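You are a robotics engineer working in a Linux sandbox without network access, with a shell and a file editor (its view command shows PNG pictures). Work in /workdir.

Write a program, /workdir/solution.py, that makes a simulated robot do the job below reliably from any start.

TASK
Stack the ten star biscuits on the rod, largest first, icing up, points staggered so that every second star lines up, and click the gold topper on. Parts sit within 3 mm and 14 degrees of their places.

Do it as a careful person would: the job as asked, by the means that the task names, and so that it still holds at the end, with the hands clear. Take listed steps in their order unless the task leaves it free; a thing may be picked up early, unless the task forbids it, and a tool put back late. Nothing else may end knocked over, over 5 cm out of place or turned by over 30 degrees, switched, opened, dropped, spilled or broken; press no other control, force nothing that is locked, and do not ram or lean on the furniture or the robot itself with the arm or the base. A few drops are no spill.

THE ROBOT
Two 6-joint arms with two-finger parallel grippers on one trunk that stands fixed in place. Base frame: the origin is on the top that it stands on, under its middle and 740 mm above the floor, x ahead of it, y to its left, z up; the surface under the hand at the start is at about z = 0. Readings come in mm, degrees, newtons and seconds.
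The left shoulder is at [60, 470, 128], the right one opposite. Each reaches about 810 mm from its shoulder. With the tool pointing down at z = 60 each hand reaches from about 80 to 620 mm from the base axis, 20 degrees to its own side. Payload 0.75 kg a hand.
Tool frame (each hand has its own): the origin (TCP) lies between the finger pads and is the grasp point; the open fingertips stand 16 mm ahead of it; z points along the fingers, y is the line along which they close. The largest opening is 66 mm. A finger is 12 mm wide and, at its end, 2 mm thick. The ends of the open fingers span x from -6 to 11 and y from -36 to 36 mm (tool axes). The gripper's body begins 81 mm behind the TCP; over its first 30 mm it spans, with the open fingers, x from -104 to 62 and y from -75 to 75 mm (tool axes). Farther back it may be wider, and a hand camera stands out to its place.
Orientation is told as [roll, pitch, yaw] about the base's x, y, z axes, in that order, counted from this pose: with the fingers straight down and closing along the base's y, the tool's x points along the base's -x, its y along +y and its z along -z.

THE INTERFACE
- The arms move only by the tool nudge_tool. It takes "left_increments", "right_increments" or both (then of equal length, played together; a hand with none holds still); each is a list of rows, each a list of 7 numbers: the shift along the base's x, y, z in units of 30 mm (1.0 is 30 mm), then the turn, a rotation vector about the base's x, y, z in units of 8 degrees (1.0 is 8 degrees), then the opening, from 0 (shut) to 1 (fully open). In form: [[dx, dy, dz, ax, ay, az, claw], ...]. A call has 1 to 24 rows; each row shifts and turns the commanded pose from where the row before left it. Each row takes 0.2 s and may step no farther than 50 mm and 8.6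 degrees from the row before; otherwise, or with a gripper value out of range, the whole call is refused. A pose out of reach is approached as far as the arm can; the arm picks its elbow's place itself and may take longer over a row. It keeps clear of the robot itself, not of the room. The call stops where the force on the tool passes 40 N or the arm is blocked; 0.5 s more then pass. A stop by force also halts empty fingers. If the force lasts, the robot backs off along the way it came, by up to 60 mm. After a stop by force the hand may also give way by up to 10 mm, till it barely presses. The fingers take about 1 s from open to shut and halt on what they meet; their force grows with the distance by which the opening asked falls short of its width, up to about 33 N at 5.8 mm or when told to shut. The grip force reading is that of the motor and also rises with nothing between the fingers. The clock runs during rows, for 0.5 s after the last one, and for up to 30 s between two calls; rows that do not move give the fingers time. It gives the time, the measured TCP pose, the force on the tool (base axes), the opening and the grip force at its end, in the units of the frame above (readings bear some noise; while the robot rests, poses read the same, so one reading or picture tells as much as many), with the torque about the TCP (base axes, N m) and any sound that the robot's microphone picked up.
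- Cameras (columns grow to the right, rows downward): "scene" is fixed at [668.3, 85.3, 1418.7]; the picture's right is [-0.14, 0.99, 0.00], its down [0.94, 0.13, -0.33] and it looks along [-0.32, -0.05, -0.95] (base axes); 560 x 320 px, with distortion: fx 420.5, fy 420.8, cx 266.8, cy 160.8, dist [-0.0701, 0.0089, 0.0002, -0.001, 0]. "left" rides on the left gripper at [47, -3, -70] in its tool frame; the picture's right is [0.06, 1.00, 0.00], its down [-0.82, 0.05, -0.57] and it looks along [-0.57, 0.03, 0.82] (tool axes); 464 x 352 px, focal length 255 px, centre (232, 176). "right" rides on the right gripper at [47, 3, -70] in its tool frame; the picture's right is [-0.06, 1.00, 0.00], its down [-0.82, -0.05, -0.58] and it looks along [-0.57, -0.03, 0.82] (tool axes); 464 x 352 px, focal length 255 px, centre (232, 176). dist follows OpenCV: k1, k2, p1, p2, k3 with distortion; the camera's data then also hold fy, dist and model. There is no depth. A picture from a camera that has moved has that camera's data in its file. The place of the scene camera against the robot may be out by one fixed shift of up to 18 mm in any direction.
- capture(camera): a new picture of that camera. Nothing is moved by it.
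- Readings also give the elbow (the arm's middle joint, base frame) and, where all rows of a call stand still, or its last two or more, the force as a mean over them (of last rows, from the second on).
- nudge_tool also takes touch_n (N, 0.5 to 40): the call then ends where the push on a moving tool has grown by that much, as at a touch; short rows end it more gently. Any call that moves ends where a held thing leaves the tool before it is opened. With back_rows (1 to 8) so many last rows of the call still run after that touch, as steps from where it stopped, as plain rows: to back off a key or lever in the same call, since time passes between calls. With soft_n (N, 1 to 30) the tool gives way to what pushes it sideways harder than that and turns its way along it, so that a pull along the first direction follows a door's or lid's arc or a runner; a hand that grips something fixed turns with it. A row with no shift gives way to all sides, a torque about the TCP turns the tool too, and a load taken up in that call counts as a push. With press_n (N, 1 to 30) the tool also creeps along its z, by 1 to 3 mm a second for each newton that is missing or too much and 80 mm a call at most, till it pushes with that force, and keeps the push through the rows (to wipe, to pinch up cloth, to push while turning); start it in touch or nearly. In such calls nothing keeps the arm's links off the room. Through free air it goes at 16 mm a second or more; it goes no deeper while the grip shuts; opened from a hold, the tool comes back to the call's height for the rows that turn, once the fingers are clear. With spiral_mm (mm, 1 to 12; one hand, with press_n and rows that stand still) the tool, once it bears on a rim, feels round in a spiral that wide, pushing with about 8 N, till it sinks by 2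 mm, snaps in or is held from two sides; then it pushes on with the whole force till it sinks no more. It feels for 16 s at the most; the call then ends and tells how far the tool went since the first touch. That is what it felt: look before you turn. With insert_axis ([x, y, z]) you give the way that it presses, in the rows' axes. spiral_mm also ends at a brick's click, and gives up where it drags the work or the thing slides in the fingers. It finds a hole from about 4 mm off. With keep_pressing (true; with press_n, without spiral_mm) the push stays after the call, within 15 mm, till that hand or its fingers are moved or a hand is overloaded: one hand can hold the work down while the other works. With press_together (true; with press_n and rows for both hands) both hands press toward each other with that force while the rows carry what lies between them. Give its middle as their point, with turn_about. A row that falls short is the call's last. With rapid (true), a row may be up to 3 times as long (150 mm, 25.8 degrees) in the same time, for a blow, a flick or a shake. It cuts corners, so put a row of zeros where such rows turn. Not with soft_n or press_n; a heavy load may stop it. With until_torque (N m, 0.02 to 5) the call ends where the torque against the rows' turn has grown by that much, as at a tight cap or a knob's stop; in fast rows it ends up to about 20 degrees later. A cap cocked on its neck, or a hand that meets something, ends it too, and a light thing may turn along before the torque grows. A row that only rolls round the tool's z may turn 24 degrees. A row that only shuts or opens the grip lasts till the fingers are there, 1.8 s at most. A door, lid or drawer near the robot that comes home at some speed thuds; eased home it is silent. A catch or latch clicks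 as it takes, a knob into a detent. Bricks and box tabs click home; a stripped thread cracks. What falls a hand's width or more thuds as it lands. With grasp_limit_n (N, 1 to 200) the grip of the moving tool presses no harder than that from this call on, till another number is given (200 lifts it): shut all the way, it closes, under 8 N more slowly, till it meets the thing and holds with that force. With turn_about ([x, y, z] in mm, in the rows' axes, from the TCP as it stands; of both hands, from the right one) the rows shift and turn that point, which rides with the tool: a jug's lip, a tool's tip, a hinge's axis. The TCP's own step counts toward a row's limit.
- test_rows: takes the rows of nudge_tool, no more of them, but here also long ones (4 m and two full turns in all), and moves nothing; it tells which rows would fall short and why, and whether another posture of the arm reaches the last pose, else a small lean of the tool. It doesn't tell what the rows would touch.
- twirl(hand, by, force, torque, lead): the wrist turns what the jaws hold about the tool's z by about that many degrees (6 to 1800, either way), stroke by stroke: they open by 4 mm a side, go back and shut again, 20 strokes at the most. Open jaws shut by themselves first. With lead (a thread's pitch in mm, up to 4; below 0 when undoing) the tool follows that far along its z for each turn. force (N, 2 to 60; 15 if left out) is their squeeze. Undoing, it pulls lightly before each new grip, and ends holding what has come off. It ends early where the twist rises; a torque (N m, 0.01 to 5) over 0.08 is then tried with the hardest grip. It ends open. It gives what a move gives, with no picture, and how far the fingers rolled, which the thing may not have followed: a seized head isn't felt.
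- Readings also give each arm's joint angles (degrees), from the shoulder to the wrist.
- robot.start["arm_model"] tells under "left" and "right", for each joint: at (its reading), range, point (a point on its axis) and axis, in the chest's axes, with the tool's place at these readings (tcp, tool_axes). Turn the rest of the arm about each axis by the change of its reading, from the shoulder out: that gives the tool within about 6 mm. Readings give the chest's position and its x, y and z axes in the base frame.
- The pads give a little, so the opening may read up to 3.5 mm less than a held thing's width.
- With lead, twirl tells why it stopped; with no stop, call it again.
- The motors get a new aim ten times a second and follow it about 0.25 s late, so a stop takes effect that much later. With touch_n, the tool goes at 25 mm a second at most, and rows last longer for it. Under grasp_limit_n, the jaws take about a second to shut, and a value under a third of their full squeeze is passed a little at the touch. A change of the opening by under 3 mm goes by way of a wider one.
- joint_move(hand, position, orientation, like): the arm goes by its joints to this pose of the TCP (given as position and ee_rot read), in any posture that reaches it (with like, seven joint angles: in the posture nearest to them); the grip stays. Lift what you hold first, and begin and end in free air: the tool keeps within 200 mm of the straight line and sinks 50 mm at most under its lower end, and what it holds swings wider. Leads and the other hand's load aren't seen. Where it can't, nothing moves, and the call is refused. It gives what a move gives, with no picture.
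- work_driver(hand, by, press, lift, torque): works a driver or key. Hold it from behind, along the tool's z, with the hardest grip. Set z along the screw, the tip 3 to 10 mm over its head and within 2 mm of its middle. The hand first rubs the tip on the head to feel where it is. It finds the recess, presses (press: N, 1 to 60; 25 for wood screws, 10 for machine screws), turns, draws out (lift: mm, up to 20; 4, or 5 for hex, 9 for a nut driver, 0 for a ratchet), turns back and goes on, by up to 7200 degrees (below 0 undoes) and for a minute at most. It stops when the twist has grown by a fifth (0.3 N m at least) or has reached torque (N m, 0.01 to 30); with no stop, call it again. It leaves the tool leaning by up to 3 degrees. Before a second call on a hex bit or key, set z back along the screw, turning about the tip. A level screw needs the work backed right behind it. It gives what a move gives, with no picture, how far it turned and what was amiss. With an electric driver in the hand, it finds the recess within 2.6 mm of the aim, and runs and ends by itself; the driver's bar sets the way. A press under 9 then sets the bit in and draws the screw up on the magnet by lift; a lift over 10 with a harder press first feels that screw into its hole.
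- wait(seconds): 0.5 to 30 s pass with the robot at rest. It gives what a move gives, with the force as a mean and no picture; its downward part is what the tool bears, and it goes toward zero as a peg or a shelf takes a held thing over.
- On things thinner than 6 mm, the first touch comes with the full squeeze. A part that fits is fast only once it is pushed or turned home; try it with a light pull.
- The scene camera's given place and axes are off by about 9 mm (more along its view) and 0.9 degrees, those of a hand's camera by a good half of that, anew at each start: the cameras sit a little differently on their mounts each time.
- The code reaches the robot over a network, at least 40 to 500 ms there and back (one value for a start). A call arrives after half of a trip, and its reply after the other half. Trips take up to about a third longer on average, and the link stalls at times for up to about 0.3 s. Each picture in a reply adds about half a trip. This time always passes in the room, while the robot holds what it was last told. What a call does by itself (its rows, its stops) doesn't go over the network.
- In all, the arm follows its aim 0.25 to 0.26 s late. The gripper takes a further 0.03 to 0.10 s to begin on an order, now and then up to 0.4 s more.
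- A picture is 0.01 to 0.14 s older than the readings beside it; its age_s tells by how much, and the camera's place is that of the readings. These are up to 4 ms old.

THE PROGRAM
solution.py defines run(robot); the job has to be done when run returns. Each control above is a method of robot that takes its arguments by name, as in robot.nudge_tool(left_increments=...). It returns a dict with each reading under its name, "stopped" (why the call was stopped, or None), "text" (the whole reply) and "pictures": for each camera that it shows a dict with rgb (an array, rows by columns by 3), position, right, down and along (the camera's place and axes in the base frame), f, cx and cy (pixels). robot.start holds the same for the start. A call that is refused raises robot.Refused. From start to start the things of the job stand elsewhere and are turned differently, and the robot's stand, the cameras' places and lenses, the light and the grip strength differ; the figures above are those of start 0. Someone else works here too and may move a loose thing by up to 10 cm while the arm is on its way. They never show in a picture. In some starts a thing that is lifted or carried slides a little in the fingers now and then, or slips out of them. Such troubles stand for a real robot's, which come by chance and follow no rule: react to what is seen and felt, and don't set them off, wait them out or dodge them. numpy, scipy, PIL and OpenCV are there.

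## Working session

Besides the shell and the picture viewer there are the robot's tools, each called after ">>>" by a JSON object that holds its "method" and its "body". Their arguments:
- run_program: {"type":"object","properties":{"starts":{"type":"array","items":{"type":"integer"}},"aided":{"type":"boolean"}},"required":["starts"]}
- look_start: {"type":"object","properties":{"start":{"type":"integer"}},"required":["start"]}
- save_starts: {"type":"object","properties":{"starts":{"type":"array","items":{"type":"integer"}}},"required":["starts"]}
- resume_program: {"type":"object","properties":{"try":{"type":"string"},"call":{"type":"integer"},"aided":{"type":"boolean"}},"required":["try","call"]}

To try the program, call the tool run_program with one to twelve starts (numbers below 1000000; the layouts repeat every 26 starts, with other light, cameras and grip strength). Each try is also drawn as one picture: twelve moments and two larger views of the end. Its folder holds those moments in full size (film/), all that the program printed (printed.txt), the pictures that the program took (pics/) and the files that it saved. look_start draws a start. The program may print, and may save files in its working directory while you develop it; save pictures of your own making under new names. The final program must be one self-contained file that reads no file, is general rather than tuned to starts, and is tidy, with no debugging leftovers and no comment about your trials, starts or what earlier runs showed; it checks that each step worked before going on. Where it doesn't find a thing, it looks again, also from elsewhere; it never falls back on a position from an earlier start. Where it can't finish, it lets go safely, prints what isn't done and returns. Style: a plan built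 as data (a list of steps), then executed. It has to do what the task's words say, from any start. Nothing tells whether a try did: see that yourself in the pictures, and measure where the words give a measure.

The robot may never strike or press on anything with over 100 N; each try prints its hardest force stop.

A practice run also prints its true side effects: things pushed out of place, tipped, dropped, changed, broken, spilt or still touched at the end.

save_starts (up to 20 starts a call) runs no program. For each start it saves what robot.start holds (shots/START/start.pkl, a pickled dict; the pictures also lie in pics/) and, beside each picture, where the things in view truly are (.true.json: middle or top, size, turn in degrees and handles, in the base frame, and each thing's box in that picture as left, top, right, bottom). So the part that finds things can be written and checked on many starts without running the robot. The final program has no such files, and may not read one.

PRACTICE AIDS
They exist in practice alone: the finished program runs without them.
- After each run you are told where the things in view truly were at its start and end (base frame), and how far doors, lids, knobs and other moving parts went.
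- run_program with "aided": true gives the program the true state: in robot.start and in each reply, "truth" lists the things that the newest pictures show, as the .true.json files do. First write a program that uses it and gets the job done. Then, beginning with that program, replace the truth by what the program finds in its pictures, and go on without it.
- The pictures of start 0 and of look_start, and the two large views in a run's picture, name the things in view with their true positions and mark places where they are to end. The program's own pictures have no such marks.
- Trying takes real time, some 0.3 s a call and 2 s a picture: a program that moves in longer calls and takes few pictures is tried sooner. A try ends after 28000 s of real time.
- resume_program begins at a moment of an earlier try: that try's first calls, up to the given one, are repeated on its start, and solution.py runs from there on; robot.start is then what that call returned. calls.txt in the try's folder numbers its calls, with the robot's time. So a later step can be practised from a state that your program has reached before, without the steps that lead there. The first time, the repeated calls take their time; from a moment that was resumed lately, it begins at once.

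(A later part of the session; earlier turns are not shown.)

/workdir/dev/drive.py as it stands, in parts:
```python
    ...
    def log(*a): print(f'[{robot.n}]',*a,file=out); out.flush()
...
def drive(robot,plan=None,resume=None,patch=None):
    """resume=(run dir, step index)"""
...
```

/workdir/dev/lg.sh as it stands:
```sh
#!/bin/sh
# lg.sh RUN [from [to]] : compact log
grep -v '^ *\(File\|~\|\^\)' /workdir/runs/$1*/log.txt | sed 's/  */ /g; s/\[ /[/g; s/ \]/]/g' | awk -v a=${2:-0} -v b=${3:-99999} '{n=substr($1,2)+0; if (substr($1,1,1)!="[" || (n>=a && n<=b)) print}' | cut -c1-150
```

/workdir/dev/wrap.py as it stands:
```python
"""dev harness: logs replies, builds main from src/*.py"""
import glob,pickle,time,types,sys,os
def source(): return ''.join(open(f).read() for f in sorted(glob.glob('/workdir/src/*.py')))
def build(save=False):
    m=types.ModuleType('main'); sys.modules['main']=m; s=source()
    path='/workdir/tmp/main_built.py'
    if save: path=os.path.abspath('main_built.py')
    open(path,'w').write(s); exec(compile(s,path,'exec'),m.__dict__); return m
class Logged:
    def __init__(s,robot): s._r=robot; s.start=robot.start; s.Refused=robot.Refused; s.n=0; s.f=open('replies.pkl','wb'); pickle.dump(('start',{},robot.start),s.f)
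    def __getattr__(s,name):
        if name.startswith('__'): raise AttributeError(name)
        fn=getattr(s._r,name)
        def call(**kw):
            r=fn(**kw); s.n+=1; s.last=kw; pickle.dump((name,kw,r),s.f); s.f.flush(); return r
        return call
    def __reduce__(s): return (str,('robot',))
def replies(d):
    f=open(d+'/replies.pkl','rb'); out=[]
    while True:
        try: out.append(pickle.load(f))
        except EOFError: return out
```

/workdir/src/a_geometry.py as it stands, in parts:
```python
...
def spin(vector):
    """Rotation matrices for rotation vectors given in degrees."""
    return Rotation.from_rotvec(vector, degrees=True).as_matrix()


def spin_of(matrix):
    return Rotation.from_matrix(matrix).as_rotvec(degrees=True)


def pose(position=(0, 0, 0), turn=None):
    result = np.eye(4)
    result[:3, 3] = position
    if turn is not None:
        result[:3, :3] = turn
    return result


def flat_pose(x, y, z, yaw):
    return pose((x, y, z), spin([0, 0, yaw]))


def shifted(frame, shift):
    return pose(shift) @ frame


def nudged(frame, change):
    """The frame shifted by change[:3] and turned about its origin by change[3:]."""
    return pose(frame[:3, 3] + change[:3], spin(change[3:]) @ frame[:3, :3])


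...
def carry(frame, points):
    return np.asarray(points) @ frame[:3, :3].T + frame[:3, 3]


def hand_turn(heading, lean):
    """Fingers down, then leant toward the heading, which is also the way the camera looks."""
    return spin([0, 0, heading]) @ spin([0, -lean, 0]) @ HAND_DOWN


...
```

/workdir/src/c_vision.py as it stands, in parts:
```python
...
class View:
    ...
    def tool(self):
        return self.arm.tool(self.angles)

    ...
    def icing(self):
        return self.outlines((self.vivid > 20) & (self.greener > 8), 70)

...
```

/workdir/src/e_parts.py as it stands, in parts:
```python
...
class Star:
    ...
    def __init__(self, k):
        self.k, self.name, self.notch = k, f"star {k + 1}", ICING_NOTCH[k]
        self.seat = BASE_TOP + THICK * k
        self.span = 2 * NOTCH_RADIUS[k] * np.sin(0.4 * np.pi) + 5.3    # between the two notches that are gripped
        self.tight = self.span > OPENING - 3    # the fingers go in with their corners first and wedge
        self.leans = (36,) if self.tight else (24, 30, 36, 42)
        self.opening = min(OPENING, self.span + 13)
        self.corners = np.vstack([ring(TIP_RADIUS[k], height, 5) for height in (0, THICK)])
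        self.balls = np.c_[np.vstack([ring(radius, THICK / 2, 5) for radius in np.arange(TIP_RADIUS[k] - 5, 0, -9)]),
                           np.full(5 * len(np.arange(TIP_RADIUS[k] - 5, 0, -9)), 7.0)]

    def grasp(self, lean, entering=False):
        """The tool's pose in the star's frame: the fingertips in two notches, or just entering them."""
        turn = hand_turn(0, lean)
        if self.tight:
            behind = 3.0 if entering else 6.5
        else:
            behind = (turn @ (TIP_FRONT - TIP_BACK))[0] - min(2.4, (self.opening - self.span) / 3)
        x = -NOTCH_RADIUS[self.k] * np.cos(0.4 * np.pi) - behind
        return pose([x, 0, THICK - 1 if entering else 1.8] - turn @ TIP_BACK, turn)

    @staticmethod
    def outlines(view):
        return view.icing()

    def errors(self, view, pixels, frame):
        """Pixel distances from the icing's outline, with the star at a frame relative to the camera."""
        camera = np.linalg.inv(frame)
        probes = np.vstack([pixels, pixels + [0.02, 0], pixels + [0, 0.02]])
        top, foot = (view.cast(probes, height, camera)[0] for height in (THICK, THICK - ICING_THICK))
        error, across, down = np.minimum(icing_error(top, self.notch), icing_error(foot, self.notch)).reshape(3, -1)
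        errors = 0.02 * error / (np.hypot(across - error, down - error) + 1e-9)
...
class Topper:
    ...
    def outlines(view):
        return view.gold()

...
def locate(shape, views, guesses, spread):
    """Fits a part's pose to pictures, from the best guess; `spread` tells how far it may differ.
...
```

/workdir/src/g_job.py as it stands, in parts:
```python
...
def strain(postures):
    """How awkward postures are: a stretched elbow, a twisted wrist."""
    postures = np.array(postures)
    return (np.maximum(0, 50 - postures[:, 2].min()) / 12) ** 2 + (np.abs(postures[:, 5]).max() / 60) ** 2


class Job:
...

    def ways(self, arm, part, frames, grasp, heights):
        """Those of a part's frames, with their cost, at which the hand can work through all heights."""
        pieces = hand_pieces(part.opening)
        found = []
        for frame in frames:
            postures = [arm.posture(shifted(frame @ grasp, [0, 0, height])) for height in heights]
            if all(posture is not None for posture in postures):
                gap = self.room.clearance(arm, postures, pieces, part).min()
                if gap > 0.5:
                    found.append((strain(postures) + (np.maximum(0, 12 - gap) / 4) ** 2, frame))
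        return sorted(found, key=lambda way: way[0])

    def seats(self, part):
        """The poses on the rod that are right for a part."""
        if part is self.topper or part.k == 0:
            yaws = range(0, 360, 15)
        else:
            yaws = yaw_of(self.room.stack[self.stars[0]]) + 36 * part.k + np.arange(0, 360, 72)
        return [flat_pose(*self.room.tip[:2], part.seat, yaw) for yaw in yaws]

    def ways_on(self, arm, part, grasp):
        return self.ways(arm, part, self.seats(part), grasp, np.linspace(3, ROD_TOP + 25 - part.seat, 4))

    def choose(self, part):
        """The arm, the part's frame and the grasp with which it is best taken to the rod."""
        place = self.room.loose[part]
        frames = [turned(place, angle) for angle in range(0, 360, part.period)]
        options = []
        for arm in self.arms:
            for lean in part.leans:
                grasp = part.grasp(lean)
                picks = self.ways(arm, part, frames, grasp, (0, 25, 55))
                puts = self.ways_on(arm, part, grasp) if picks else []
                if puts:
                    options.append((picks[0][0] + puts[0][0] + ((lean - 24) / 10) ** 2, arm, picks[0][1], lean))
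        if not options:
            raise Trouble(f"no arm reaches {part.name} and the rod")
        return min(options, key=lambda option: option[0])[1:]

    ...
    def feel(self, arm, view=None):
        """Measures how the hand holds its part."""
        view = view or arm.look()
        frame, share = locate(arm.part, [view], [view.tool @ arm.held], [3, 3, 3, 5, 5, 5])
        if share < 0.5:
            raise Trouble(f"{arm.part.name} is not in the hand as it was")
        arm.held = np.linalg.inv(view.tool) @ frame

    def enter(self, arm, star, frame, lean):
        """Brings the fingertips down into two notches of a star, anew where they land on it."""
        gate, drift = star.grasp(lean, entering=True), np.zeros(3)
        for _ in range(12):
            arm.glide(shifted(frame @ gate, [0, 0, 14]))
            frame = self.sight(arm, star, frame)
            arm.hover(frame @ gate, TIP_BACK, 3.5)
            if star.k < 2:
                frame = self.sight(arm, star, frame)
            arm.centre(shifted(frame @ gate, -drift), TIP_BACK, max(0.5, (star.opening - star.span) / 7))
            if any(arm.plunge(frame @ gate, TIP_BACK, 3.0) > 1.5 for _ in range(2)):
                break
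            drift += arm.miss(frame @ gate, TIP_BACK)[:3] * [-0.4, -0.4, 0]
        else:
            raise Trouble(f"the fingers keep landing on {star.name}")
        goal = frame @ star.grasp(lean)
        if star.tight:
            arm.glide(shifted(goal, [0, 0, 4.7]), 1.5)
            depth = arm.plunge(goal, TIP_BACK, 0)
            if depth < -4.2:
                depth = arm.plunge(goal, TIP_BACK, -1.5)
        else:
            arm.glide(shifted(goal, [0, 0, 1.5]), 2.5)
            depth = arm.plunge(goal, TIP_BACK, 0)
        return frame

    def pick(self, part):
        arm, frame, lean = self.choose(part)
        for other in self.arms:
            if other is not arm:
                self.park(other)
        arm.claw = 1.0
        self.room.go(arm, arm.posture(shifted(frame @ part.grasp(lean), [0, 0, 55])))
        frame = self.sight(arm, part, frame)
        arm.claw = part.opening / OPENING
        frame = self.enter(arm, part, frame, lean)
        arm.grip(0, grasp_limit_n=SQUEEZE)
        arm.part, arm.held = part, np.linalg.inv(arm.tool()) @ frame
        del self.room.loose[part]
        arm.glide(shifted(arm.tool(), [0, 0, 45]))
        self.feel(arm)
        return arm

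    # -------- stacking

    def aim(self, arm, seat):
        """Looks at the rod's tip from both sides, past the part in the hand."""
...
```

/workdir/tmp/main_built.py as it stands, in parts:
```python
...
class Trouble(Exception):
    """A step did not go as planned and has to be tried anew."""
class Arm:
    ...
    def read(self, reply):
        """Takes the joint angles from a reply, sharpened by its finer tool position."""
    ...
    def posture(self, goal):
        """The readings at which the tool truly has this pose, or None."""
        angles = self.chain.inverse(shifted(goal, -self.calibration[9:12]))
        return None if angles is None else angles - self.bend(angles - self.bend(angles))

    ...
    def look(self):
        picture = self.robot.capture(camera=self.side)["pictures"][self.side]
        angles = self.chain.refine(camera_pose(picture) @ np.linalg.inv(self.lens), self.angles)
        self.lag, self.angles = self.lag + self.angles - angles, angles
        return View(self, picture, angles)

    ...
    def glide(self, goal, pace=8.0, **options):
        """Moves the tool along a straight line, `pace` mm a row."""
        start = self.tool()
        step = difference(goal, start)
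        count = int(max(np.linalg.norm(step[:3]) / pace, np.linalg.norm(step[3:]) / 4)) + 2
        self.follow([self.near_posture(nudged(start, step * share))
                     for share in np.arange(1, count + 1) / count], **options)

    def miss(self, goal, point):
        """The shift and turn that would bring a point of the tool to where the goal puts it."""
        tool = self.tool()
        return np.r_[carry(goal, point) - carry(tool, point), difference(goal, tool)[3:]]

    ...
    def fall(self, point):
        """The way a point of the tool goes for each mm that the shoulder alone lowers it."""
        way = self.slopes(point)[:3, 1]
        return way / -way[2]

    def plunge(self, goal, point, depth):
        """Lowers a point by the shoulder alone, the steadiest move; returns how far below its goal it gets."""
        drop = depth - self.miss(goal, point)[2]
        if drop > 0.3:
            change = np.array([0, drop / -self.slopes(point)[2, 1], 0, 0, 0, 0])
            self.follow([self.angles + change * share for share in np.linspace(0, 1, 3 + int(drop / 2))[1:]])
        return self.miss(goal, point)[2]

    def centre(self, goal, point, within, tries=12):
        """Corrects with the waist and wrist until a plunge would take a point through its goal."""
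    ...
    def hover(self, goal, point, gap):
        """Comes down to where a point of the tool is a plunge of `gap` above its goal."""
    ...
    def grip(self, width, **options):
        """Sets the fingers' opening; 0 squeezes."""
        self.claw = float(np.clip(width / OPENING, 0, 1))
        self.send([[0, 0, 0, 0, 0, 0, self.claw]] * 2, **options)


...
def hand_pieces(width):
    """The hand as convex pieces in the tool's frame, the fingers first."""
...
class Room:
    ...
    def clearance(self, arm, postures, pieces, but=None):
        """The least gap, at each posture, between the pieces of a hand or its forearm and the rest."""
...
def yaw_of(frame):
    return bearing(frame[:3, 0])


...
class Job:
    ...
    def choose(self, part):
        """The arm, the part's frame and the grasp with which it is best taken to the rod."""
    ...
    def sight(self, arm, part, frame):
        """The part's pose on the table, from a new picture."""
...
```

```bash
cd /workdir && cat > dev/wedge.py <<'E'
import numpy as np
def make(m,trials,k=0):
    def test(job):
        st=job.stars[k]; arm,frame,lean=job.choose(st); N=-m.NOTCH_RADIUS[k]*np.cos(.4*np.pi)
        def G(xb,zb,L):
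            t=m.hand_turn(0,L); return m.pose(np.array([N+xb,0,zb])-t@m.TIP_BACK,t)
        def see(tag,F,held=False):
            v=arm.look(); g=[v.tool@F] if held else [m.nudged(F,[a,b,0,0,0,0]) for a in(-4,0,4) for b in(-4,0,4)]
            F2,q=m.locate(st,[v],g,[3,3,3,5,5,5]); T=np.linalg.inv(F2)@v.tool; b=m.carry(T,m.TIP_BACK)-[N,0,0]; f=m.carry(T,m.TIP_FRONT)-[N,0,0]
            m.log('RES',tag,'%.2f'%q,'back',b.round(1),'front',f[[0,2]].round(1),'rot',m.spin_of(T[:3,:3]@m.HAND_DOWN).round(1),'w',arm.width,'Fz',arm.force[2],'starz %.1f'%F2[2,3])
            return F2,np.linalg.inv(v.tool)@F2,q
        for L,path,rel in trials:
            m.log('RES ----',L,path,rel)
            try:
                arm.claw=1.0; job.room.go(arm,arm.posture(m.shifted(frame@G(-3,2,L),[0,0,55])))
                F2,q=m.locate(st,[arm.look()],[m.nudged(frame,[a,b,0,0,0,0]) for a in range(-20,21,5) for b in range(-20,21,5)],[6,6,1,.4,.4,10]); frame=m.flat_pose(*F2[:2,3],0,m.yaw_of(F2))
                gate=G(-2.8,11,L); drift=np.zeros(3)
                for i in range(6):
                    arm.glide(m.shifted(frame@gate,[0,0,14])); frame=job.sight(arm,st,frame)
                    arm.hover(frame@gate,m.TIP_BACK,3.5); frame=job.sight(arm,st,frame)
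                    arm.centre(m.shifted(frame@gate,-drift),m.TIP_BACK,.5)
                    if any(arm.plunge(frame@gate,m.TIP_BACK,3.0)>1.5 for _ in range(2)): break
                    drift+=arm.miss(frame@gate,m.TIP_BACK)[:3]*[-.4,-.4,0]
                m.log('RES entries',i+1)
                for how,xb,zb,L2 in path:
                    if how=='g': arm.glide(frame@G(xb,zb,L2),1.5)
                    else: arm.plunge(frame@G(xb,zb,L2),m.TIP_BACK,0)
                    F2,H,q=see(how,frame); frame=m.flat_pose(*F2[:3,3],m.yaw_of(F2))
                arm.grip(0,grasp_limit_n=m.SQUEEZE); low=arm.tool()
                arm.glide(m.shifted(low,[0,0,20]),4); _,H,q=see('lifted',H,True)
                for j in range(3):
                    for d in(40,-40): arm.glide(m.shifted(low,[0,d,30]),25)
                arm.glide(m.shifted(low,[0,0,20]),10); _,H,q=see('shaken',H,True)
                arm.glide(m.shifted(frame,[0,0,1])@np.linalg.inv(H),4); arm.grip(66); T=arm.tool(); S=T@H
                if rel:
                    piv=m.carry(S,[N-13,0,12]); ax=S[:3,1]; R=m.pose(piv)@m.pose(turn=m.spin(-rel[0]*ax))@m.pose(-piv)
                    arm.glide(m.shifted(R@T,rel[1]*S[:3,0]),1.5); see('pitched',S)
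                arm.glide(m.shifted(arm.tool(),[0,0,12]),3); F2,_,q=see('rose',S)
                if F2[2,3]>2 or q<.6:
                    m.log('RES STUCK'); arm.glide(T,3); piv=m.carry(S,[N-13,0,12]); R=m.pose(piv)@m.pose(turn=m.spin(-14*S[:3,1]))@m.pose(-piv); arm.glide(m.shifted(R@T,3*S[:3,0]),1.5);arm.glide(m.shifted(arm.tool(),[0,0,12]),3); F2,_,q=see('rose2',S)
            except m.Trouble as e:
                m.log('RES trouble',e); arm.grip(66)
            arm.glide(m.shifted(arm.tool(),[0,0,30]))
    return test
E
cat > solution.py <<'E'
import sys; sys.path.insert(0,'/workdir/dev')
import drive, wedge
T=[(42,[('g',-6,5.6,42),('p',-6,0,42)],(8,2)),
   (42,[('g',-6,5.6,42),('p',-6,0,42),('g',-6.5,1,28),('p',-6.5,0,28)],(18,2)),
   (39,[('g',-7,6,39),('p',-7,0,39)],(6,2)),
   (42,[('g',-6,5.6,42),('p',-6,0,42),('g',-5.5,1,35)],(12,2)),
   (36,[('g',-8,6.5,36),('p',-8,0,36)],None)]
def run(robot): drive.drive(robot,lambda m:[('survey',),(wedge.make(m,T),)],('010_start1',1))
E
```

```text
(no output)
```

>>> {"method": "resume_program", "body": {"try": "010_start1", "call": 52}}

```text
start 1: the program ran to its end; ended at 284 s after 124 calls; force stops 1, the hardest at 40 N; side effects: none; picture: runs/024_start1/film.png
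truly, at the start (base frame, mm): biscuit tree stand middle [263.0, 5.0, 77.0], turned 15.0 degrees; iced star biscuit middle [304.0, -345.0, 6.0], turned 157.0 degrees; iced star biscuit middle [212.0, 190.0, 6.0], turned -32.0 degrees; iced star biscuit middle [488.0, 380.0, 6.0], turned 16.0 degrees; iced star biscuit middle [490.0, -117.0, 6.0], turned 128.0 degrees; iced star biscuit middle [289.0, 383.0, 6.0], turned -109.0 degrees; iced star biscuit middle [101.0, -31.0, 6.0], turned 10.0 degrees; iced star biscuit middle [447.0, 87.0, 6.0], turned 127.0 degrees; iced star biscuit middle [170.0, -178.0, 6.0], turned 68.0 degrees; iced star biscuit middle [430.0, 272.0, 6.0], turned -100.0 degrees; iced star biscuit middle [344.0, 244.0, 6.0], turned 4.0 degrees; star topper middle [-30.0, 93.0, 23.0], turned -89.0 degrees
truly, at the end (base frame, mm): biscuit tree stand middle [263.0, 5.0, 77.0], turned 15.0 degrees; iced star biscuit middle [294.0, -304.0, 6.0], turned 147.0 degrees; iced star biscuit middle [212.0, 190.0, 6.0], turned -32.0 degrees; iced star biscuit middle [488.0, 380.0, 6.0], turned 16.0 degrees; iced star biscuit middle [490.0, -117.0, 6.0], turned 128.0 degrees; iced star biscuit middle [289.0, 383.0, 6.0], turned -109.0 degrees; iced star biscuit middle [101.0, -31.0, 6.0], turned 10.0 degrees; iced star biscuit middle [447.0, 87.0, 6.0], turned 127.0 degrees; iced star biscuit middle [170.0, -178.0, 6.0], turned 68.0 degrees; iced star biscuit middle [430.0, 272.0, 6.0], turned -100.0 degrees; iced star biscuit middle [344.0, 244.0, 6.0], turned 4.0 degrees; star topper middle [-30.0, 93.0, 23.0], turned -89.0 degrees
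```

```bash
cd /workdir && dev/lg.sh 024 | grep -E 'RES|TROUB|Error'
```

```text
[52] RES ---- 42 [('g', -6, 5.6, 42), ('p', -6, 0, 42)] (8, 2)
[61] RES entries 1
[63] RES g 0.90 back [-4.9 0.2 6.4] front [2.5 13.2] rot [-0.6 -42.2 0.5] w 65.9 Fz -3.6 starz 0.4
[65] RES p 0.90 back [-5.1 0.1 5.4] front [2.3 12.2] rot [-1. -42.9 1.] w 66.0 Fz 19.9 starz -0.2
[68] RES lifted 0.90 back [-4.9 0.2 5.7] front [2.3 12.7] rot [-1.2 -44.6 0.9] w 65.2 Fz -10.3 starz 15.9
[76] RES shaken 0.88 back [-4.7 0.3 5.9] front [2.3 13.] rot [-1.2 -45.8 0.9] w 65.2 Fz 1.8 starz 17.0
[80] RES pitched 0.68 back [-2.4 1.1 7.8] front [3.5 15.8] rot [-2. -53.7 0.6] w 65.9 Fz 4.3 starz 0.4
[82] RES rose 0.85 back [-2.1 1.6 19.6] front [3.8 27.7] rot [-1.5 -54.1 1.] w 65.9 Fz -9.5 starz 0.4
[83] RES ---- 42 [('g', -6, 5.6, 42), ('p', -6, 0, 42), ('g', -6.5, 1, 28), ('p', -6.5, 0, 28)] (18, 2)
[93] RES entries 1
[95] RES g 0.86 back [-5. 0.3 6.7] front [2.4 13.4] rot [-0.1 -42. 0.2] w 65.9 Fz -3.1 starz 0.3
[97] RES p 0.88 back [-4.8 0.1 5.6] front [2.6 12.4] rot [-0.6 -42.9 0.4] w 66.0 Fz 19.3 starz -0.1
[99] RES g 0.98 back [-6.5 0.2 7.6] front [2.4 12.3] rot [0. -28. 0.5] w 65.9 Fz 17.1 starz -0.1
[100] TROUBLE the right arm was stopped: stopped in row 4 (right hand): the force on the tool passed its limit at 40 N (the readings are from after th
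[100] RES trouble the right arm was stopped: stopped in row 4 (right hand): the force on the tool passed its limit at 40 N (the readings are from afte
[102] RES ---- 39 [('g', -7, 6, 39), ('p', -7, 0, 39)] (6, 2)
[112] RES entries 1
[114] RES g 0.86 back [-5.4 0.1 6.5] front [2.3 12.8] rot [-0.7 -39. 0.4] w 65.9 Fz -3.5 starz 0.3
[116] RES p 0.88 back [-5.8 0.1 5.5] front [1.9 11.9] rot [-0.9 -39.7 1.2] w 66.0 Fz 18.5 starz -0.0
[119] RES lifted 0.95 back [-6.1 0.3 5.6] front [1.6 12.] rot [-1.4 -39.7 1.2] w 65.5 Fz -11.3 starz 15.8
[127] RES shaken 0.88 back [-6.1 0.3 5.8] front [1.5 12.2] rot [-1.6 -40.3 1.2] w 65.5 Fz 1.3 starz 19.3
[131] RES pitched 0.88 back [-4.4 0.4 7.4] front [2.5 14.6] rot [-2.2 -46.3 1.4] w 66.1 Fz 2.6 starz 0.3
[133] RES rose 0.93 back [-4.2 1.1 19.2] front [2.7 26.4] rot [-1.6 -46.6 2.3] w 66.1 Fz -9.6 starz 0.5
[134] RES ---- 42 [('g', -6, 5.6, 42), ('p', -6, 0, 42), ('g', -5.5, 1, 35)] (12, 2)
[143] RES entries 1
[145] RES g 0.88 back [-5.1 0.2 6.3] front [2.3 13.] rot [-0.6 -42.1 0.5] w 66.1 Fz -2.0 starz 0.2
[147] RES p 0.90 back [-5.3 0.3 5.4] front [2. 12.2] rot [-1. -42.6 1.1] w 66.1 Fz 20.8 starz -0.1
[149] RES g 0.93 back [-6. 0.2 6.4] front [2.1 12.1] rot [-0.2 -35.2 0.7] w 66.2 Fz 16.2 starz 0.1
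[151] TROUBLE the right arm was stopped: stopped in row 7 (right hand): the held thing left the tool; the commanded pose is now the measured one
[151] RES trouble the right arm was stopped: stopped in row 7 (right hand): the held thing left the tool; the commanded pose is now the measured one
[153] RES ---- 36 [('g', -8, 6.5, 36), ('p', -8, 0, 36)] None
[165] RES entries 1
[167] RES g 0.95 back [-5.8 0.2 7.2] front [2.3 13.1] rot [-0.4 -36. 0.9] w 66.1 Fz -4.6 starz 0.0
[169] RES p 0.93 back [-5.8 0.2 6.] front [2.2 12.] rot [-1. -36.8 1.7] w 66.2 Fz 25.0 starz -0.1
[172] RES lifted 0.95 back [-5.3 0.6 7.5] front [2.8 13.4] rot [-3.6 -36.4 3.6] w 64.4 Fz -11.0 starz 15.4
[174] TROUBLE the right arm was stopped: stopped in row 1 (right hand): the held thing left the tool; the commanded pose is now the measured one
[174] RES trouble the right arm was stopped: stopped in row 1 (right hand): the held thing left the tool; the commanded pose is now the measured one
```

```bash
cd /workdir
cat > solution.py <<'E'
import sys; sys.path.insert(0,'/workdir/dev')
import drive, wedge
T=[(38,[('g',-8,7.5,30),('p',-8,3,30),('g',-12,3,30),('g',-16,2,30)],(12,2)),
   (38,[('g',-9,8.5,24),('p',-9,4,24),('g',-13,3.5,24),('g',-17,3,24)],(12,2)),
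   (42,[('g',-6,5.6,42),('p',-6,1,42),('g',-11,0,42),('g',-15,0,42)],(10,2)),
   (50,[('g',-4,5,50),('p',-4,0,50),('g',-9,-1,50)],(6,2))]
def run(robot): drive.drive(robot,lambda m:[('survey',),(wedge.make(m,T),)],('010_start1',1))
E
```

```text
(no output)
```

>>> {"method": "resume_program", "body": {"try": "010_start1", "call": 52}}

```text
start 1: the program ran to its end; ended at 184 s after 58 calls; force stops 0; side effects: st star0 is still touched; picture: runs/025_start1/film.png
truly, at the start (base frame, mm): biscuit tree stand middle [263.0, 5.0, 77.0], turned 15.0 degrees; iced star biscuit middle [304.0, -345.0, 6.0], turned 157.0 degrees; iced star biscuit middle [212.0, 190.0, 6.0], turned -32.0 degrees; iced star biscuit middle [488.0, 380.0, 6.0], turned 16.0 degrees; iced star biscuit middle [490.0, -117.0, 6.0], turned 128.0 degrees; iced star biscuit middle [289.0, 383.0, 6.0], turned -109.0 degrees; iced star biscuit middle [101.0, -31.0, 6.0], turned 10.0 degrees; iced star biscuit middle [447.0, 87.0, 6.0], turned 127.0 degrees; iced star biscuit middle [170.0, -178.0, 6.0], turned 68.0 degrees; iced star biscuit middle [430.0, 272.0, 6.0], turned -100.0 degrees; iced star biscuit middle [344.0, 244.0, 6.0], turned 4.0 degrees; star topper middle [-30.0, 93.0, 23.0], turned -89.0 degrees
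truly, at the end (base frame, mm): biscuit tree stand middle [263.0, 5.0, 77.0], turned 15.0 degrees; iced star biscuit middle [245.0, -396.0, 73.0], turned 155.0 degrees; iced star biscuit middle [212.0, 190.0, 6.0], turned -32.0 degrees; iced star biscuit middle [488.0, 380.0, 6.0], turned 16.0 degrees; iced star biscuit middle [490.0, -117.0, 6.0], turned 128.0 degrees; iced star biscuit middle [289.0, 383.0, 6.0], turned -109.0 degrees; iced star biscuit middle [101.0, -31.0, 6.0], turned 10.0 degrees; iced star biscuit middle [447.0, 87.0, 6.0], turned 127.0 degrees; iced star biscuit middle [170.0, -178.0, 6.0], turned 68.0 degrees; iced star biscuit middle [430.0, 272.0, 6.0], turned -100.0 degrees; iced star biscuit middle [344.0, 244.0, 6.0], turned 4.0 degrees; star topper middle [-30.0, 93.0, 23.0], turned -89.0 degrees
```

```bash
cd /workdir && dev/lg.sh 025 | grep -E 'RES|TROUB|Error'
```

```text
[52] RES ---- 38 [('g', -8, 7.5, 30), ('p', -8, 3, 30), ('g', -12, 3, 30), ('g', -16, 2, 30)] (12, 2)
[62] RES entries 1
[64] RES g 0.98 back [-6.8 0.2 7.5] front [1.9 12.4] rot [-0.5 -29.9 0.9] w 65.9 Fz -3.8 starz 0.2
[66] RES p 0.98 back [-6.9 0.1 6.8] front [1.8 11.8] rot [-0.7 -29.9 1.3] w 65.9 Fz 17.3 starz -0.2
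[68] RES g 0.93 back [-7.9 0. 4.5] front [0.7 9.7] rot [-0.5 -30.9 0.1] w 66.0 Fz 21.6 starz -0.4
[70] RES g 0.95 back [-8. 0. 0.9] front [0.6 5.9] rot [-0.2 -30.2 -0.1] w 66.0 Fz 16.1 starz -0.1
[73] RES lifted 0.95 back [-8.1 0. 0.8] front [0.6 5.7] rot [-0.2 -29.3 -0.2] w 65.6 Fz -10.3 starz 15.3
[81] RES shaken 1.00 back [-8.2 0.1 0.8] front [0.5 5.7] rot [-0.2 -29.3 -0.1] w 65.6 Fz 0.3 starz 20.9
[85] RES pitched 0.90 back [-6.9 0.1 1.8] front [1. 8.] rot [-0.7 -38.2 -0.1] w 66.1 Fz 3.6 starz 2.6
[87] RES rose 0.07 back [-9.8 2.5 14.] front [-2.2 20.5] rot [2.4 -40.6 -1.9] w 66.1 Fz -10.8 starz 1.2
[87] RES STUCK
[91] RES rose2 0.07 back [-1.4 2.2 11.6] front [5.9 18.4] rot [1. -42.5 -0.6] w 66.1 Fz -10.6 starz 3.6
[92] RES ---- 38 [('g', -9, 8.5, 24), ('p', -9, 4, 24), ('g', -13, 3.5, 24), ('g', -17, 3, 24)] (12, 2)
[96] TROUBLE star 1 is not where it was
[96] RES trouble star 1 is not where it was
[98] RES ---- 42 [('g', -6, 5.6, 42), ('p', -6, 1, 42), ('g', -11, 0, 42), ('g', -15, 0, 42)] (10, 2)
[102] TROUBLE star 1 is not where it was
[102] RES trouble star 1 is not where it was
[104] RES ---- 50 [('g', -4, 5, 50), ('p', -4, 0, 50), ('g', -9, -1, 50)] (6, 2)
[108] TROUBLE star 1 is not where it was
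[108] RES trouble star 1 is not where it was
```

```bash
cd /workdir
python - <<'E'
s=open('dev/wedge.py').read()
a=s.index("                arm.glide(m.shifted(frame,[0,0,1])"); b=s.index("            except m.Trouble")
s=s[:a]+'''                arm.glide(m.shifted(frame,[0,0,0])@np.linalg.inv(H),4); arm.grip(66); S,H,q=see('opened',H,True)
                for j in range(5):
                    S=m.flat_pose(*S[:2,3],0,m.yaw_of(S)); T=np.linalg.inv(H); 
                    if m.carry(T,m.TIP_FRONT)[2]>12.7: break
                    b=m.carry(T,m.TIP_BACK); e=T[:3,:3]@[.2,0,-1]; piv=b+e*(12-b[2])/e[2]
                    R=m.pose(piv)@m.pose(turn=m.spin([0,-rel[0],0]))@m.pose(-piv)
                    arm.glide(m.shifted(S@R@T,[0,0,-rel[2]]),1.5); S,H,q=see('pitched',S)
                T=arm.tool(); arm.glide(m.shifted(T,rel[1]*S[:3,0]+[0,0,3]),1.5)
                arm.glide(m.shifted(arm.tool(),[0,0,10]),3); F2,_,q=see('rose',S)
                if F2[2,3]>2 or q<.6: m.log('RES STUCK'); return
'''+s[b:]
s=s.replace("for j in range(3):\n                    for d","for j in range(4):\n                    for d")
open('dev/wedge.py','w').write(s)
E
cat > solution.py <<'E'
import sys; sys.path.insert(0,'/workdir/dev')
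import drive, wedge
T=[(38,[('g',-9,8.5,24),('p',-9,5,24),('g',-13,5,24)],(8,3,1)),
   (38,[('g',-8,7.5,30),('p',-8,4,30),('g',-12,4,30)],(8,3,1)),
   (38,[('g',-9,8,27),('g',-9,4.5,27),('g',-13,4.5,27)],(12,3,1)),
   (38,[('g',-8,7.5,30),('g',-13,4,30)],(12,3,0)),
   (38,[('g',-9,8.5,24),('p',-9,4,24),('g',-14,3,24)],(10,3,1)),
   ]
def run(robot): drive.drive(robot,lambda m:[('survey',),(wedge.make(m,T),)],('010_start1',1))
E
```

```text
(no output)
```

>>> {"method": "resume_program", "body": {"try": "010_start1", "call": 52}}

```text
start 1: the program ran to its end; ended at 390 s after 194 calls; force stops 0; side effects: st star0 is still touched; picture: runs/026_start1/film.png
truly, at the start (base frame, mm): biscuit tree stand middle [263.0, 5.0, 77.0], turned 15.0 degrees; iced star biscuit middle [304.0, -345.0, 6.0], turned 157.0 degrees; iced star biscuit middle [212.0, 190.0, 6.0], turned -32.0 degrees; iced star biscuit middle [488.0, 380.0, 6.0], turned 16.0 degrees; iced star biscuit middle [490.0, -117.0, 6.0], turned 128.0 degrees; iced star biscuit middle [289.0, 383.0, 6.0], turned -109.0 degrees; iced star biscuit middle [101.0, -31.0, 6.0], turned 10.0 degrees; iced star biscuit middle [447.0, 87.0, 6.0], turned 127.0 degrees; iced star biscuit middle [170.0, -178.0, 6.0], turned 68.0 degrees; iced star biscuit middle [430.0, 272.0, 6.0], turned -100.0 degrees; iced star biscuit middle [344.0, 244.0, 6.0], turned 4.0 degrees; star topper middle [-30.0, 93.0, 23.0], turned -89.0 degrees
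truly, at the end (base frame, mm): biscuit tree stand middle [263.0, 5.0, 77.0], turned 15.0 degrees; iced star biscuit middle [302.0, -328.0, 15.0], turned 152.0 degrees; iced star biscuit middle [212.0, 190.0, 6.0], turned -32.0 degrees; iced star biscuit middle [488.0, 380.0, 6.0], turned 16.0 degrees; iced star biscuit middle [490.0, -117.0, 6.0], turned 128.0 degrees; iced star biscuit middle [289.0, 383.0, 6.0], turned -109.0 degrees; iced star biscuit middle [101.0, -31.0, 6.0], turned 10.0 degrees; iced star biscuit middle [447.0, 87.0, 6.0], turned 127.0 degrees; iced star biscuit middle [170.0, -178.0, 6.0], turned 68.0 degrees; iced star biscuit middle [430.0, 272.0, 6.0], turned -100.0 degrees; iced star biscuit middle [344.0, 244.0, 6.0], turned 4.0 degrees; star topper middle [-30.0, 93.0, 23.0], turned -89.0 degrees
```

```bash
cd /workdir && dev/lg.sh 026 | grep -E 'RES|TROUB|Error'
```

```text
[52] RES ---- 38 [('g', -9, 8.5, 24), ('p', -9, 5, 24), ('g', -13, 5, 24)] (8, 3, 1)
[61] RES entries 1
[63] RES g 1.00 back [-7.9 0.1 7.9] front [1.2 11.9] rot [-0.7 -24. 0.8] w 65.9 Fz -2.4 starz 0.3
[65] RES p 1.00 back [-7.8 0.1 7.3] front [1.3 11.4] rot [-0.7 -24. 0.9] w 65.9 Fz 16.3 starz -0.2
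[67] RES g 0.98 back [-8.5 0.1 4.7] front [0.6 8.8] rot [-0.6 -24.3 0.] w 66.0 Fz 14.6 starz -0.3
[70] RES lifted 0.98 back [-8.6 0. 4.4] front [0.5 8.5] rot [-0.6 -23.9 -0.1] w 65.5 Fz -10.2 starz 16.6
[80] RES shaken 0.96 back [-8.6 0.1 4.4] front [0.5 8.5] rot [-0.7 -24. -0.1] w 65.5 Fz -0.7 starz 19.9
[83] RES opened 1.00 back [-8.6 0. 4.8] front [0.5 8.9] rot [-1.1 -24.2 0.] w 66.2 Fz -0.3 starz 0.1
[85] RES pitched 0.98 back [-7.5 0. 5.3] front [0.9 10.7] rot [-1.4 -32.4 -0.] w 66.2 Fz 4.1 starz -0.0
[87] RES pitched 0.90 back [-6.7 0. 5.5] front [0.9 12.] rot [-1.9 -40.3 0.4] w 66.2 Fz 7.5 starz -0.1
[89] RES pitched 0.82 back [-6. 0.3 6.2] front [0.7 13.7] rot [-2.5 -48.5 0.3] w 66.1 Fz 7.7 starz -0.0
[92] RES rose 0.91 back [-4.2 0.7 18.8] front [2.5 26.3] rot [-1.9 -48.2 0.5] w 66.1 Fz -9.2 starz 0.5
[93] RES ---- 38 [('g', -8, 7.5, 30), ('p', -8, 4, 30), ('g', -12, 4, 30)] (8, 3, 1)
[101] RES entries 1
[103] RES g 0.98 back [-6.8 0.2 7.4] front [1.8 12.5] rot [-0.5 -30.2 0.8] w 66.1 Fz -2.9 starz -0.1
[105] RES p 0.96 back [-7. 0.1 6.8] front [1.7 11.8] rot [-0.8 -30.1 1.3] w 66.1 Fz 13.0 starz -0.3
[107] RES g 0.98 back [-8. 0. 4.7] front [0.6 9.8] rot [-0.3 -30.4 -0.1] w 66.2 Fz 16.6 starz -0.3
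[110] RES lifted 0.95 back [-8.1 0. 4.5] front [0.6 9.5] rot [-0.3 -29.9 -0.] w 65.6 Fz -10.6 starz 15.5
[120] RES shaken 0.95 back [-8.1 0. 4.5] front [0.6 9.5] rot [-0.5 -30. -0.] w 65.6 Fz 0.7 starz 17.1
[123] RES opened 0.95 back [-7.9 0. 4.9] front [0.7 10.] rot [-0.3 -31. -0.1] w 66.3 Fz -0.3 starz 0.9
[125] RES pitched 0.90 back [-7.1 0.1 6.] front [0.7 12.3] rot [-0.5 -38.9 -0.2] w 66.3 Fz 2.7 starz 0.0
[127] RES pitched 0.82 back [-5.6 0.2 6.9] front [1.1 14.3] rot [-1. -47.6 -0.3] w 66.2 Fz 5.9 starz 0.1
[130] RES rose 0.93 back [-5.2 1.1 18.4] front [1.6 25.8] rot [-1.1 -47.4 -0.1] w 66.2 Fz -10.0 starz 0.3
[131] RES ---- 38 [('g', -9, 8, 27), ('g', -9, 4.5, 27), ('g', -13, 4.5, 27)] (12, 3, 1)
[144] RES entries 1
[146] RES g 0.98 back [-7.6 0.4 8.9] front [1.3 13.4] rot [0.1 -26.9 2.1] w 66.2 Fz -4.1 starz 0.1
[148] RES g 0.98 back [-7.7 0.2 6.9] front [1.2 11.5] rot [-0.6 -27.1 0.5] w 66.2 Fz 11.6 starz 0.2
[150] RES g 0.98 back [-8.3 0.1 4.5] front [0.6 9.1] rot [-0.4 -27.4 -0.1] w 66.3 Fz 13.6 starz -0.2
[153] RES lifted 0.98 back [-8.3 0. 4.4] front [0.6 8.9] rot [-0.3 -27. -0.1] w 65.6 Fz -10.2 starz 18.1
[163] RES shaken 1.00 back [-8.3 0.1 4.4] front [0.6 9.] rot [-0.4 -27.2 -0.1] w 65.7 Fz -0.5 starz 17.7
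[166] RES opened 1.00 back [-8.3 0.1 4.4] front [0.6 9.] rot [-0.4 -27.2 -0.1] w 66.3 Fz -0.3 starz 0.2
[168] RES pitched 0.88 back [-6.9 0. 5.8] front [0.8 12.1] rot [-0.6 -39.2 -0.] w 66.3 Fz 2.4 starz 0.3
[170] RES pitched 0.73 back [-5.3 0.5 7.4] front [0.9 15.2] rot [-0.7 -51.7 -0.2] w 66.2 Fz 5.9 starz 0.1
[173] RES rose 0.88 back [-4.9 1.9 19.2] front [1.4 27.] rot [-0.8 -51.5 0.2] w 66.2 Fz -9.7 starz 0.4
[174] RES ---- 38 [('g', -8, 7.5, 30), ('g', -13, 4, 30)] (12, 3, 0)
[183] RES entries 1
[185] RES g 1.00 back [-6.8 0.1 7.3] front [1.8 12.3] rot [-0.4 -30. 0.6] w 66.2 Fz -3.1 starz 0.1
[187] RES g 0.93 back [-8. 0.1 5.5] front [0.6 10.6] rot [-0.3 -30.4 -0.1] w 66.3 Fz 8.2 starz -0.2
[190] RES lifted 0.98 back [-8.2 0.1 5.5] front [0.5 10.5] rot [-0.3 -30. -0.1] w 65.4 Fz -11.2 starz 19.1
[200] RES shaken 0.93 back [-8.1 0. 5.5] front [0.5 10.5] rot [-0.3 -30.2 -0.] w 65.4 Fz 1.1 starz 19.7
[203] RES opened 0.98 back [-8.1 0. 6.1] front [0.4 11.3] rot [-0.8 -30.9 0.1] w 66.1 Fz -0.8 starz 0.2
[205] RES pitched 0.88 back [-6.7 0.1 7.7] front [0.6 14.5] rot [-0.9 -43.2 -0.1] w 66.1 Fz 2.5 starz 1.0
[208] RES rose 0.97 back [-4.9 1.5 22.2] front [2.4 29.] rot [-0.9 -43.1 0.7] w 66.1 Fz -9.2 starz 0.2
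[209] RES ---- 38 [('g', -9, 8.5, 24), ('p', -9, 4, 24), ('g', -14, 3, 24)] (10, 3, 1)
[217] RES entries 1
[219] RES g 1.00 back [-7.8 0.2 8.4] front [1.4 12.4] rot [-0.2 -23.8 1.2] w 66.1 Fz -3.4 starz -0.0
[221] RES p 1.00 back [-7.8 0.1 7.4] front [1.4 11.4] rot [-0.8 -23.8 1.3] w 66.1 Fz 14.6 starz -0.1
[223] RES g 1.00 back [-8.4 -0. 4.1] front [0.6 8.2] rot [-0.4 -24.6 -0.] w 66.2 Fz 16.2 starz 0.0
[226] RES lifted 1.00 back [-8.5 0. 4.] front [0.6 8.1] rot [-0.4 -24.3 -0.] w 65.8 Fz -10.3 starz 17.1
[236] RES shaken 0.96 back [-8.5 0. 3.9] front [0.6 8.1] rot [-0.4 -24.4 0.] w 65.8 Fz 0.1 starz 17.9
[239] RES opened 0.96 back [-8.5 0.1 4.1] front [0.6 8.3] rot [-0.6 -24.5 0.] w 66.1 Fz -0.8 starz 0.4
[241] RES pitched 0.93 back [-7.3 -0. 5.1] front [0.9 10.7] rot [-0.6 -34.7 -0.1] w 66.1 Fz 2.0 starz 0.0
[243] RES pitched 0.85 back [-5.9 0.1 6.2] front [1.2 13.2] rot [-1. -44.9 -0.] w 66.1 Fz 5.7 starz 0.1
[246] RES rose 0.23 back [-1.1 -1.6 14.4] front [6.1 21.3] rot [2. -43.6 -0.3] w 66.0 Fz -9.8 starz 4.5
[246] RES STUCK
```

```bash
cd /workdir
python - <<'E'
def sub(f,a,b):
    s=open(f).read(); assert a in s,(f,a); open(f,'w').write(s.replace(a,b))
s=open('src/e_parts.py').read()
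a=s.index('    def grasp(self, lean, entering=False):'); b=s.index('    @staticmethod\n    def outlines(view):\n        return view.icing()')
s=s[:a]+'''    def fingers_at(self, behind, height, lean):
        """The tool's pose in the star's frame, by where the fingertips' back corners lie to two notches."""
        turn = hand_turn(0, lean)
        return pose([-NOTCH_RADIUS[self.k] * np.cos(0.4 * np.pi) - behind, 0, height] - turn @ TIP_BACK, turn)

    def grasp(self, lean, height=1.8):
        if self.tight:
            return self.fingers_at(8.3, 5.0, lean)
        length = (hand_turn(0, lean) @ (TIP_FRONT - TIP_BACK))[0]
        return self.fingers_at(length - min(2.4, (self.opening - self.span) / 3), height, lean)

    def gate(self, lean):
        """The pose at which the fingertips just enter the notches."""
        return self.fingers_at(2.8, THICK - 1, 38) if self.tight else self.grasp(lean, THICK - 1)

    def exits(self):
        """Further poses that letting go needs."""
        return [self.fingers_at(6.0, 6.5, 48)] if self.tight else []

'''+s[b:]
s=s.replace("self.leans = (36,) if self.tight","self.leans = (27,) if self.tight")
open('src/e_parts.py','w').write(s)
s=open('src/g_job.py').read()
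a=s.index('    def ways(self, arm'); b=s.index('    def seats(')
s=s[:a]+'''    def ways(self, arm, part, frames, tools):
        """Those of a part's frames, with their cost, at which the hand can take all the given poses."""
        pieces = hand_pieces(part.opening)
        found = []
        for frame in frames:
            postures = [arm.posture(frame @ tool) for tool in tools]
            if all(posture is not None for posture in postures):
                gap = self.room.clearance(arm, postures, pieces, part).min()
                if gap > 0.5:
                    found.append((strain(postures) + (np.maximum(0, 12 - gap) / 4) ** 2, frame))
        return sorted(found, key=lambda way: way[0])

'''+s[b:]
s=s.replace('''        return self.ways(arm, part, self.seats(part), grasp, np.linspace(3, ROD_TOP + 25 - part.seat, 4))''','''        tools = [shifted(grasp, [0, 0, height]) for height in np.linspace(2, ROD_TOP + 25 - part.seat, 4)]
        return self.ways(arm, part, self.seats(part), tools + part.exits())''')
s=s.replace('''                picks = self.ways(arm, part, frames, grasp, (0, 25, 55))''','''                tools = [shifted(tool, [0, 0, height]) for tool in (grasp, part.gate(lean)) for height in (0, 45)]
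                picks = self.ways(arm, part, frames, tools)''')
s=s.replace("gate, drift = star.grasp(lean, entering=True), np.zeros(3)","gate, drift = star.gate(lean), np.zeros(3)")
a=s.index("        goal = frame @ star.grasp(lean)\n"); b=s.index("    def pick(")
s=s[:a]+'''        if star.tight:
            return self.wedge(arm, star, frame, lean)
        goal = frame @ star.grasp(lean)
        arm.glide(shifted(goal, [0, 0, 1.5]), 2.5)
        arm.plunge(goal, TIP_BACK, 0)
        return frame

    def watch(self, arm, star, frame):
        """A star's pose while the fingers are at it, and the height of their front corners in it."""
        view = arm.look()
        guesses = [nudged(frame, [dx, dy, 0, 0, 0, 0]) for dx in (-4, 0, 4) for dy in (-4, 0, 4)]
        frame, share = locate(star, [view], guesses, [3, 3, 3, 5, 5, 5])
        if share < 0.5:
            raise Trouble(f"{star.name} is not between the fingers")
        return frame, carry(np.linalg.inv(frame) @ view.tool, TIP_FRONT)[2]

    def wedge(self, arm, star, frame, lean):
        """Draws the fingertips back over a tight star until their front corners drop into its notches too."""
        arm.glide(frame @ star.fingers_at(9, 8, lean), 1.5)
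        for extra in range(4):
            frame, height = self.watch(arm, star, frame)
            frame = flat_pose(*frame[:3, 3], yaw_of(frame))
            if height < THICK - 1.3:
                return frame
            for behind in (9, 13 + 1.5 * extra):
                arm.glide(frame @ star.fingers_at(behind, 5.2 - 0.8 * extra, lean), 1.5)
        raise Trouble(f"the fingers do not go into the notches of {star.name}")

'''+s[b:]
s=s.replace("shifted(frame @ part.grasp(lean), [0, 0, 55])","shifted(frame @ part.gate(lean), [0, 0, 45])")
open('src/g_job.py','w').write(s)
E
cat > solution.py <<'E'
import sys; sys.path.insert(0,'/workdir/dev')
import drive, numpy as np
def plan(m):
    def pick(job): job.pick(job.stars[0])
    def test(job):
        arm=next(a for a in job.arms if a.part); part=arm.part
        ways=job.ways_on(arm,part,np.linalg.inv(arm.held)); yaw=m.yaw_of(ways[0][1]); tip=job.aim(arm,ways[0][1])
        for off in ((0,0),(-1.5,0),(1.5,0),(-3,0),(3,0),(0,1.5),(0,-1.5),(-1,0),(-2,0),(1,0),(0,2.5),(0,-2.5)):
            def at(h,o=off): return m.flat_pose(*tip[:2],h,yaw)@m.pose((*o,0))@np.linalg.inv(arm.held)
            arm.glide(at(tip[2]+18)); job.feel(arm); hole=arm.held[:3,3]
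            arm.hover(at(tip[2]),hole,3.5); arm.centre(at(tip[2]),hole,.55)
            e0=-arm.miss(at(tip[2],(0,0)),hole)[:3]; e0=e0+arm.fall(hole)*e0[2]
            d=arm.plunge(at(tip[2]),hole,4.0)
            if d>1: d=arm.plunge(at(tip[2]),hole,7.0)
            R=m.spin([0,0,-yaw]); e=-arm.miss(at(tip[2],(0,0)),hole)[:3]
            m.log('RESULT',off,'aimed',(R@e0).round(1),'got',(R@e).round(1),'F',(R@arm.force).round(1))
            if d>4.5: arm.glide(at(tip[2]+3,(R@e)[:2]),3)
    return [('survey',),(pick,),(test,)]
def run(robot): drive.drive(robot,plan,('010_start1',1))
E
```

```text
(no output)
```

>>> {"method": "resume_program", "body": {"try": "010_start1", "call": 52}}

```text
start 1: the program ran to its end; ended at 294 s after 128 calls; force stops 0; side effects: st star0 is still touched; picture: runs/027_start1/film.png
truly, at the start (base frame, mm): biscuit tree stand middle [263.0, 5.0, 77.0], turned 15.0 degrees; iced star biscuit middle [304.0, -345.0, 6.0], turned 157.0 degrees; iced star biscuit middle [212.0, 190.0, 6.0], turned -32.0 degrees; iced star biscuit middle [488.0, 380.0, 6.0], turned 16.0 degrees; iced star biscuit middle [490.0, -117.0, 6.0], turned 128.0 degrees; iced star biscuit middle [289.0, 383.0, 6.0], turned -109.0 degrees; iced star biscuit middle [101.0, -31.0, 6.0], turned 10.0 degrees; iced star biscuit middle [447.0, 87.0, 6.0], turned 127.0 degrees; iced star biscuit middle [170.0, -178.0, 6.0], turned 68.0 degrees; iced star biscuit middle [430.0, 272.0, 6.0], turned -100.0 degrees; iced star biscuit middle [344.0, 244.0, 6.0], turned 4.0 degrees; star topper middle [-30.0, 93.0, 23.0], turned -89.0 degrees
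truly, at the end (base frame, mm): biscuit tree stand middle [263.0, 5.0, 77.0], turned 15.0 degrees; iced star biscuit middle [268.0, -1.0, 158.0], turned -131.0 degrees; iced star biscuit middle [212.0, 190.0, 6.0], turned -32.0 degrees; iced star biscuit middle [488.0, 380.0, 6.0], turned 16.0 degrees; iced star biscuit middle [490.0, -117.0, 6.0], turned 128.0 degrees; iced star biscuit middle [289.0, 383.0, 6.0], turned -109.0 degrees; iced star biscuit middle [447.0, 87.0, 6.0], turned 127.0 degrees; iced star biscuit middle [170.0, -178.0, 6.0], turned 68.0 degrees; iced star biscuit middle [430.0, 272.0, 6.0], turned -100.0 degrees; iced star biscuit middle [344.0, 244.0, 6.0], turned 4.0 degrees; star topper middle [-30.0, 93.0, 23.0], turned -89.0 degrees
```

```bash
cd /workdir && dev/lg.sh 027 | grep -E 'RES|TROUB|Error|rod|grip|choose|==='
```

```text
[52] === step 1 []
[52] choose star 1 right [302.89 -343.56 0. 0. 0. -41.63] lean 27
[68] grip 0.0 -> 65.5 31.4
[70] === step 2 []
[74] rod [262.8 1.25 151.41] share 0.73 2
[82] RESULT (0, 0) aimed [-0.5 -0.3 0.] got [-0.4 -0.4 -8.3] F [-2.9 -3.3 1.3]
[92] RESULT (-1.5, 0) aimed [-1.5 -0.7 0.] got [-1.3 -0.7 -8.4] F [-1. 0.5 4.]
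[99] RESULT (1.5, 0) aimed [1.5 -0.2 0.] got [2.2 -0. -0.7] F [-0.9 1.1 8.9]
[107] RESULT (-3, 0) aimed [-3.2 0.3 0.] got [-1.3 -0.4 -10.] F [-3.5 -2.6 0.9]
[121] RESULT (3, 0) aimed [3. 0.8 0.] got [3.8 0.5 0.1] F [-12. -10.5 -1.2]
[130] RESULT (0, 1.5) aimed [0.5 2. 0.] got [0.1 1.7 -4.7] F [-6.3 -4.8 7.4]
[141] RESULT (0, -1.5) aimed [0.1 -1.7 0.] got [0.2 -2.1 -1.] F [-7. -5. 0.4]
[149] RESULT (-1, 0) aimed [-0.6 0.2 0.] got [-0.4 -0.3 -7.7] F [-2. -1.6 2.4]
[158] RESULT (-2, 0) aimed [-2.5 0.4 0.] got [-1.2 -0.3 -8.8] F [-2.5 -1.7 1.4]
[165] RESULT (1, 0) aimed [0.9 -0.2 0.] got [0.1 -0.3 -6.9] F [-3.2 -2.6 1.7]
[174] RESULT (0, 2.5) aimed [-0. 1.9 0.] got [-0.1 1.2 -3.6] F [6.6 5.6 18.4]
[180] RESULT (0, -2.5) aimed [-0.3 -2.5 0.] got [-0.6 -2.2 -0.8] F [-3.5 -3.2 3.9]
```

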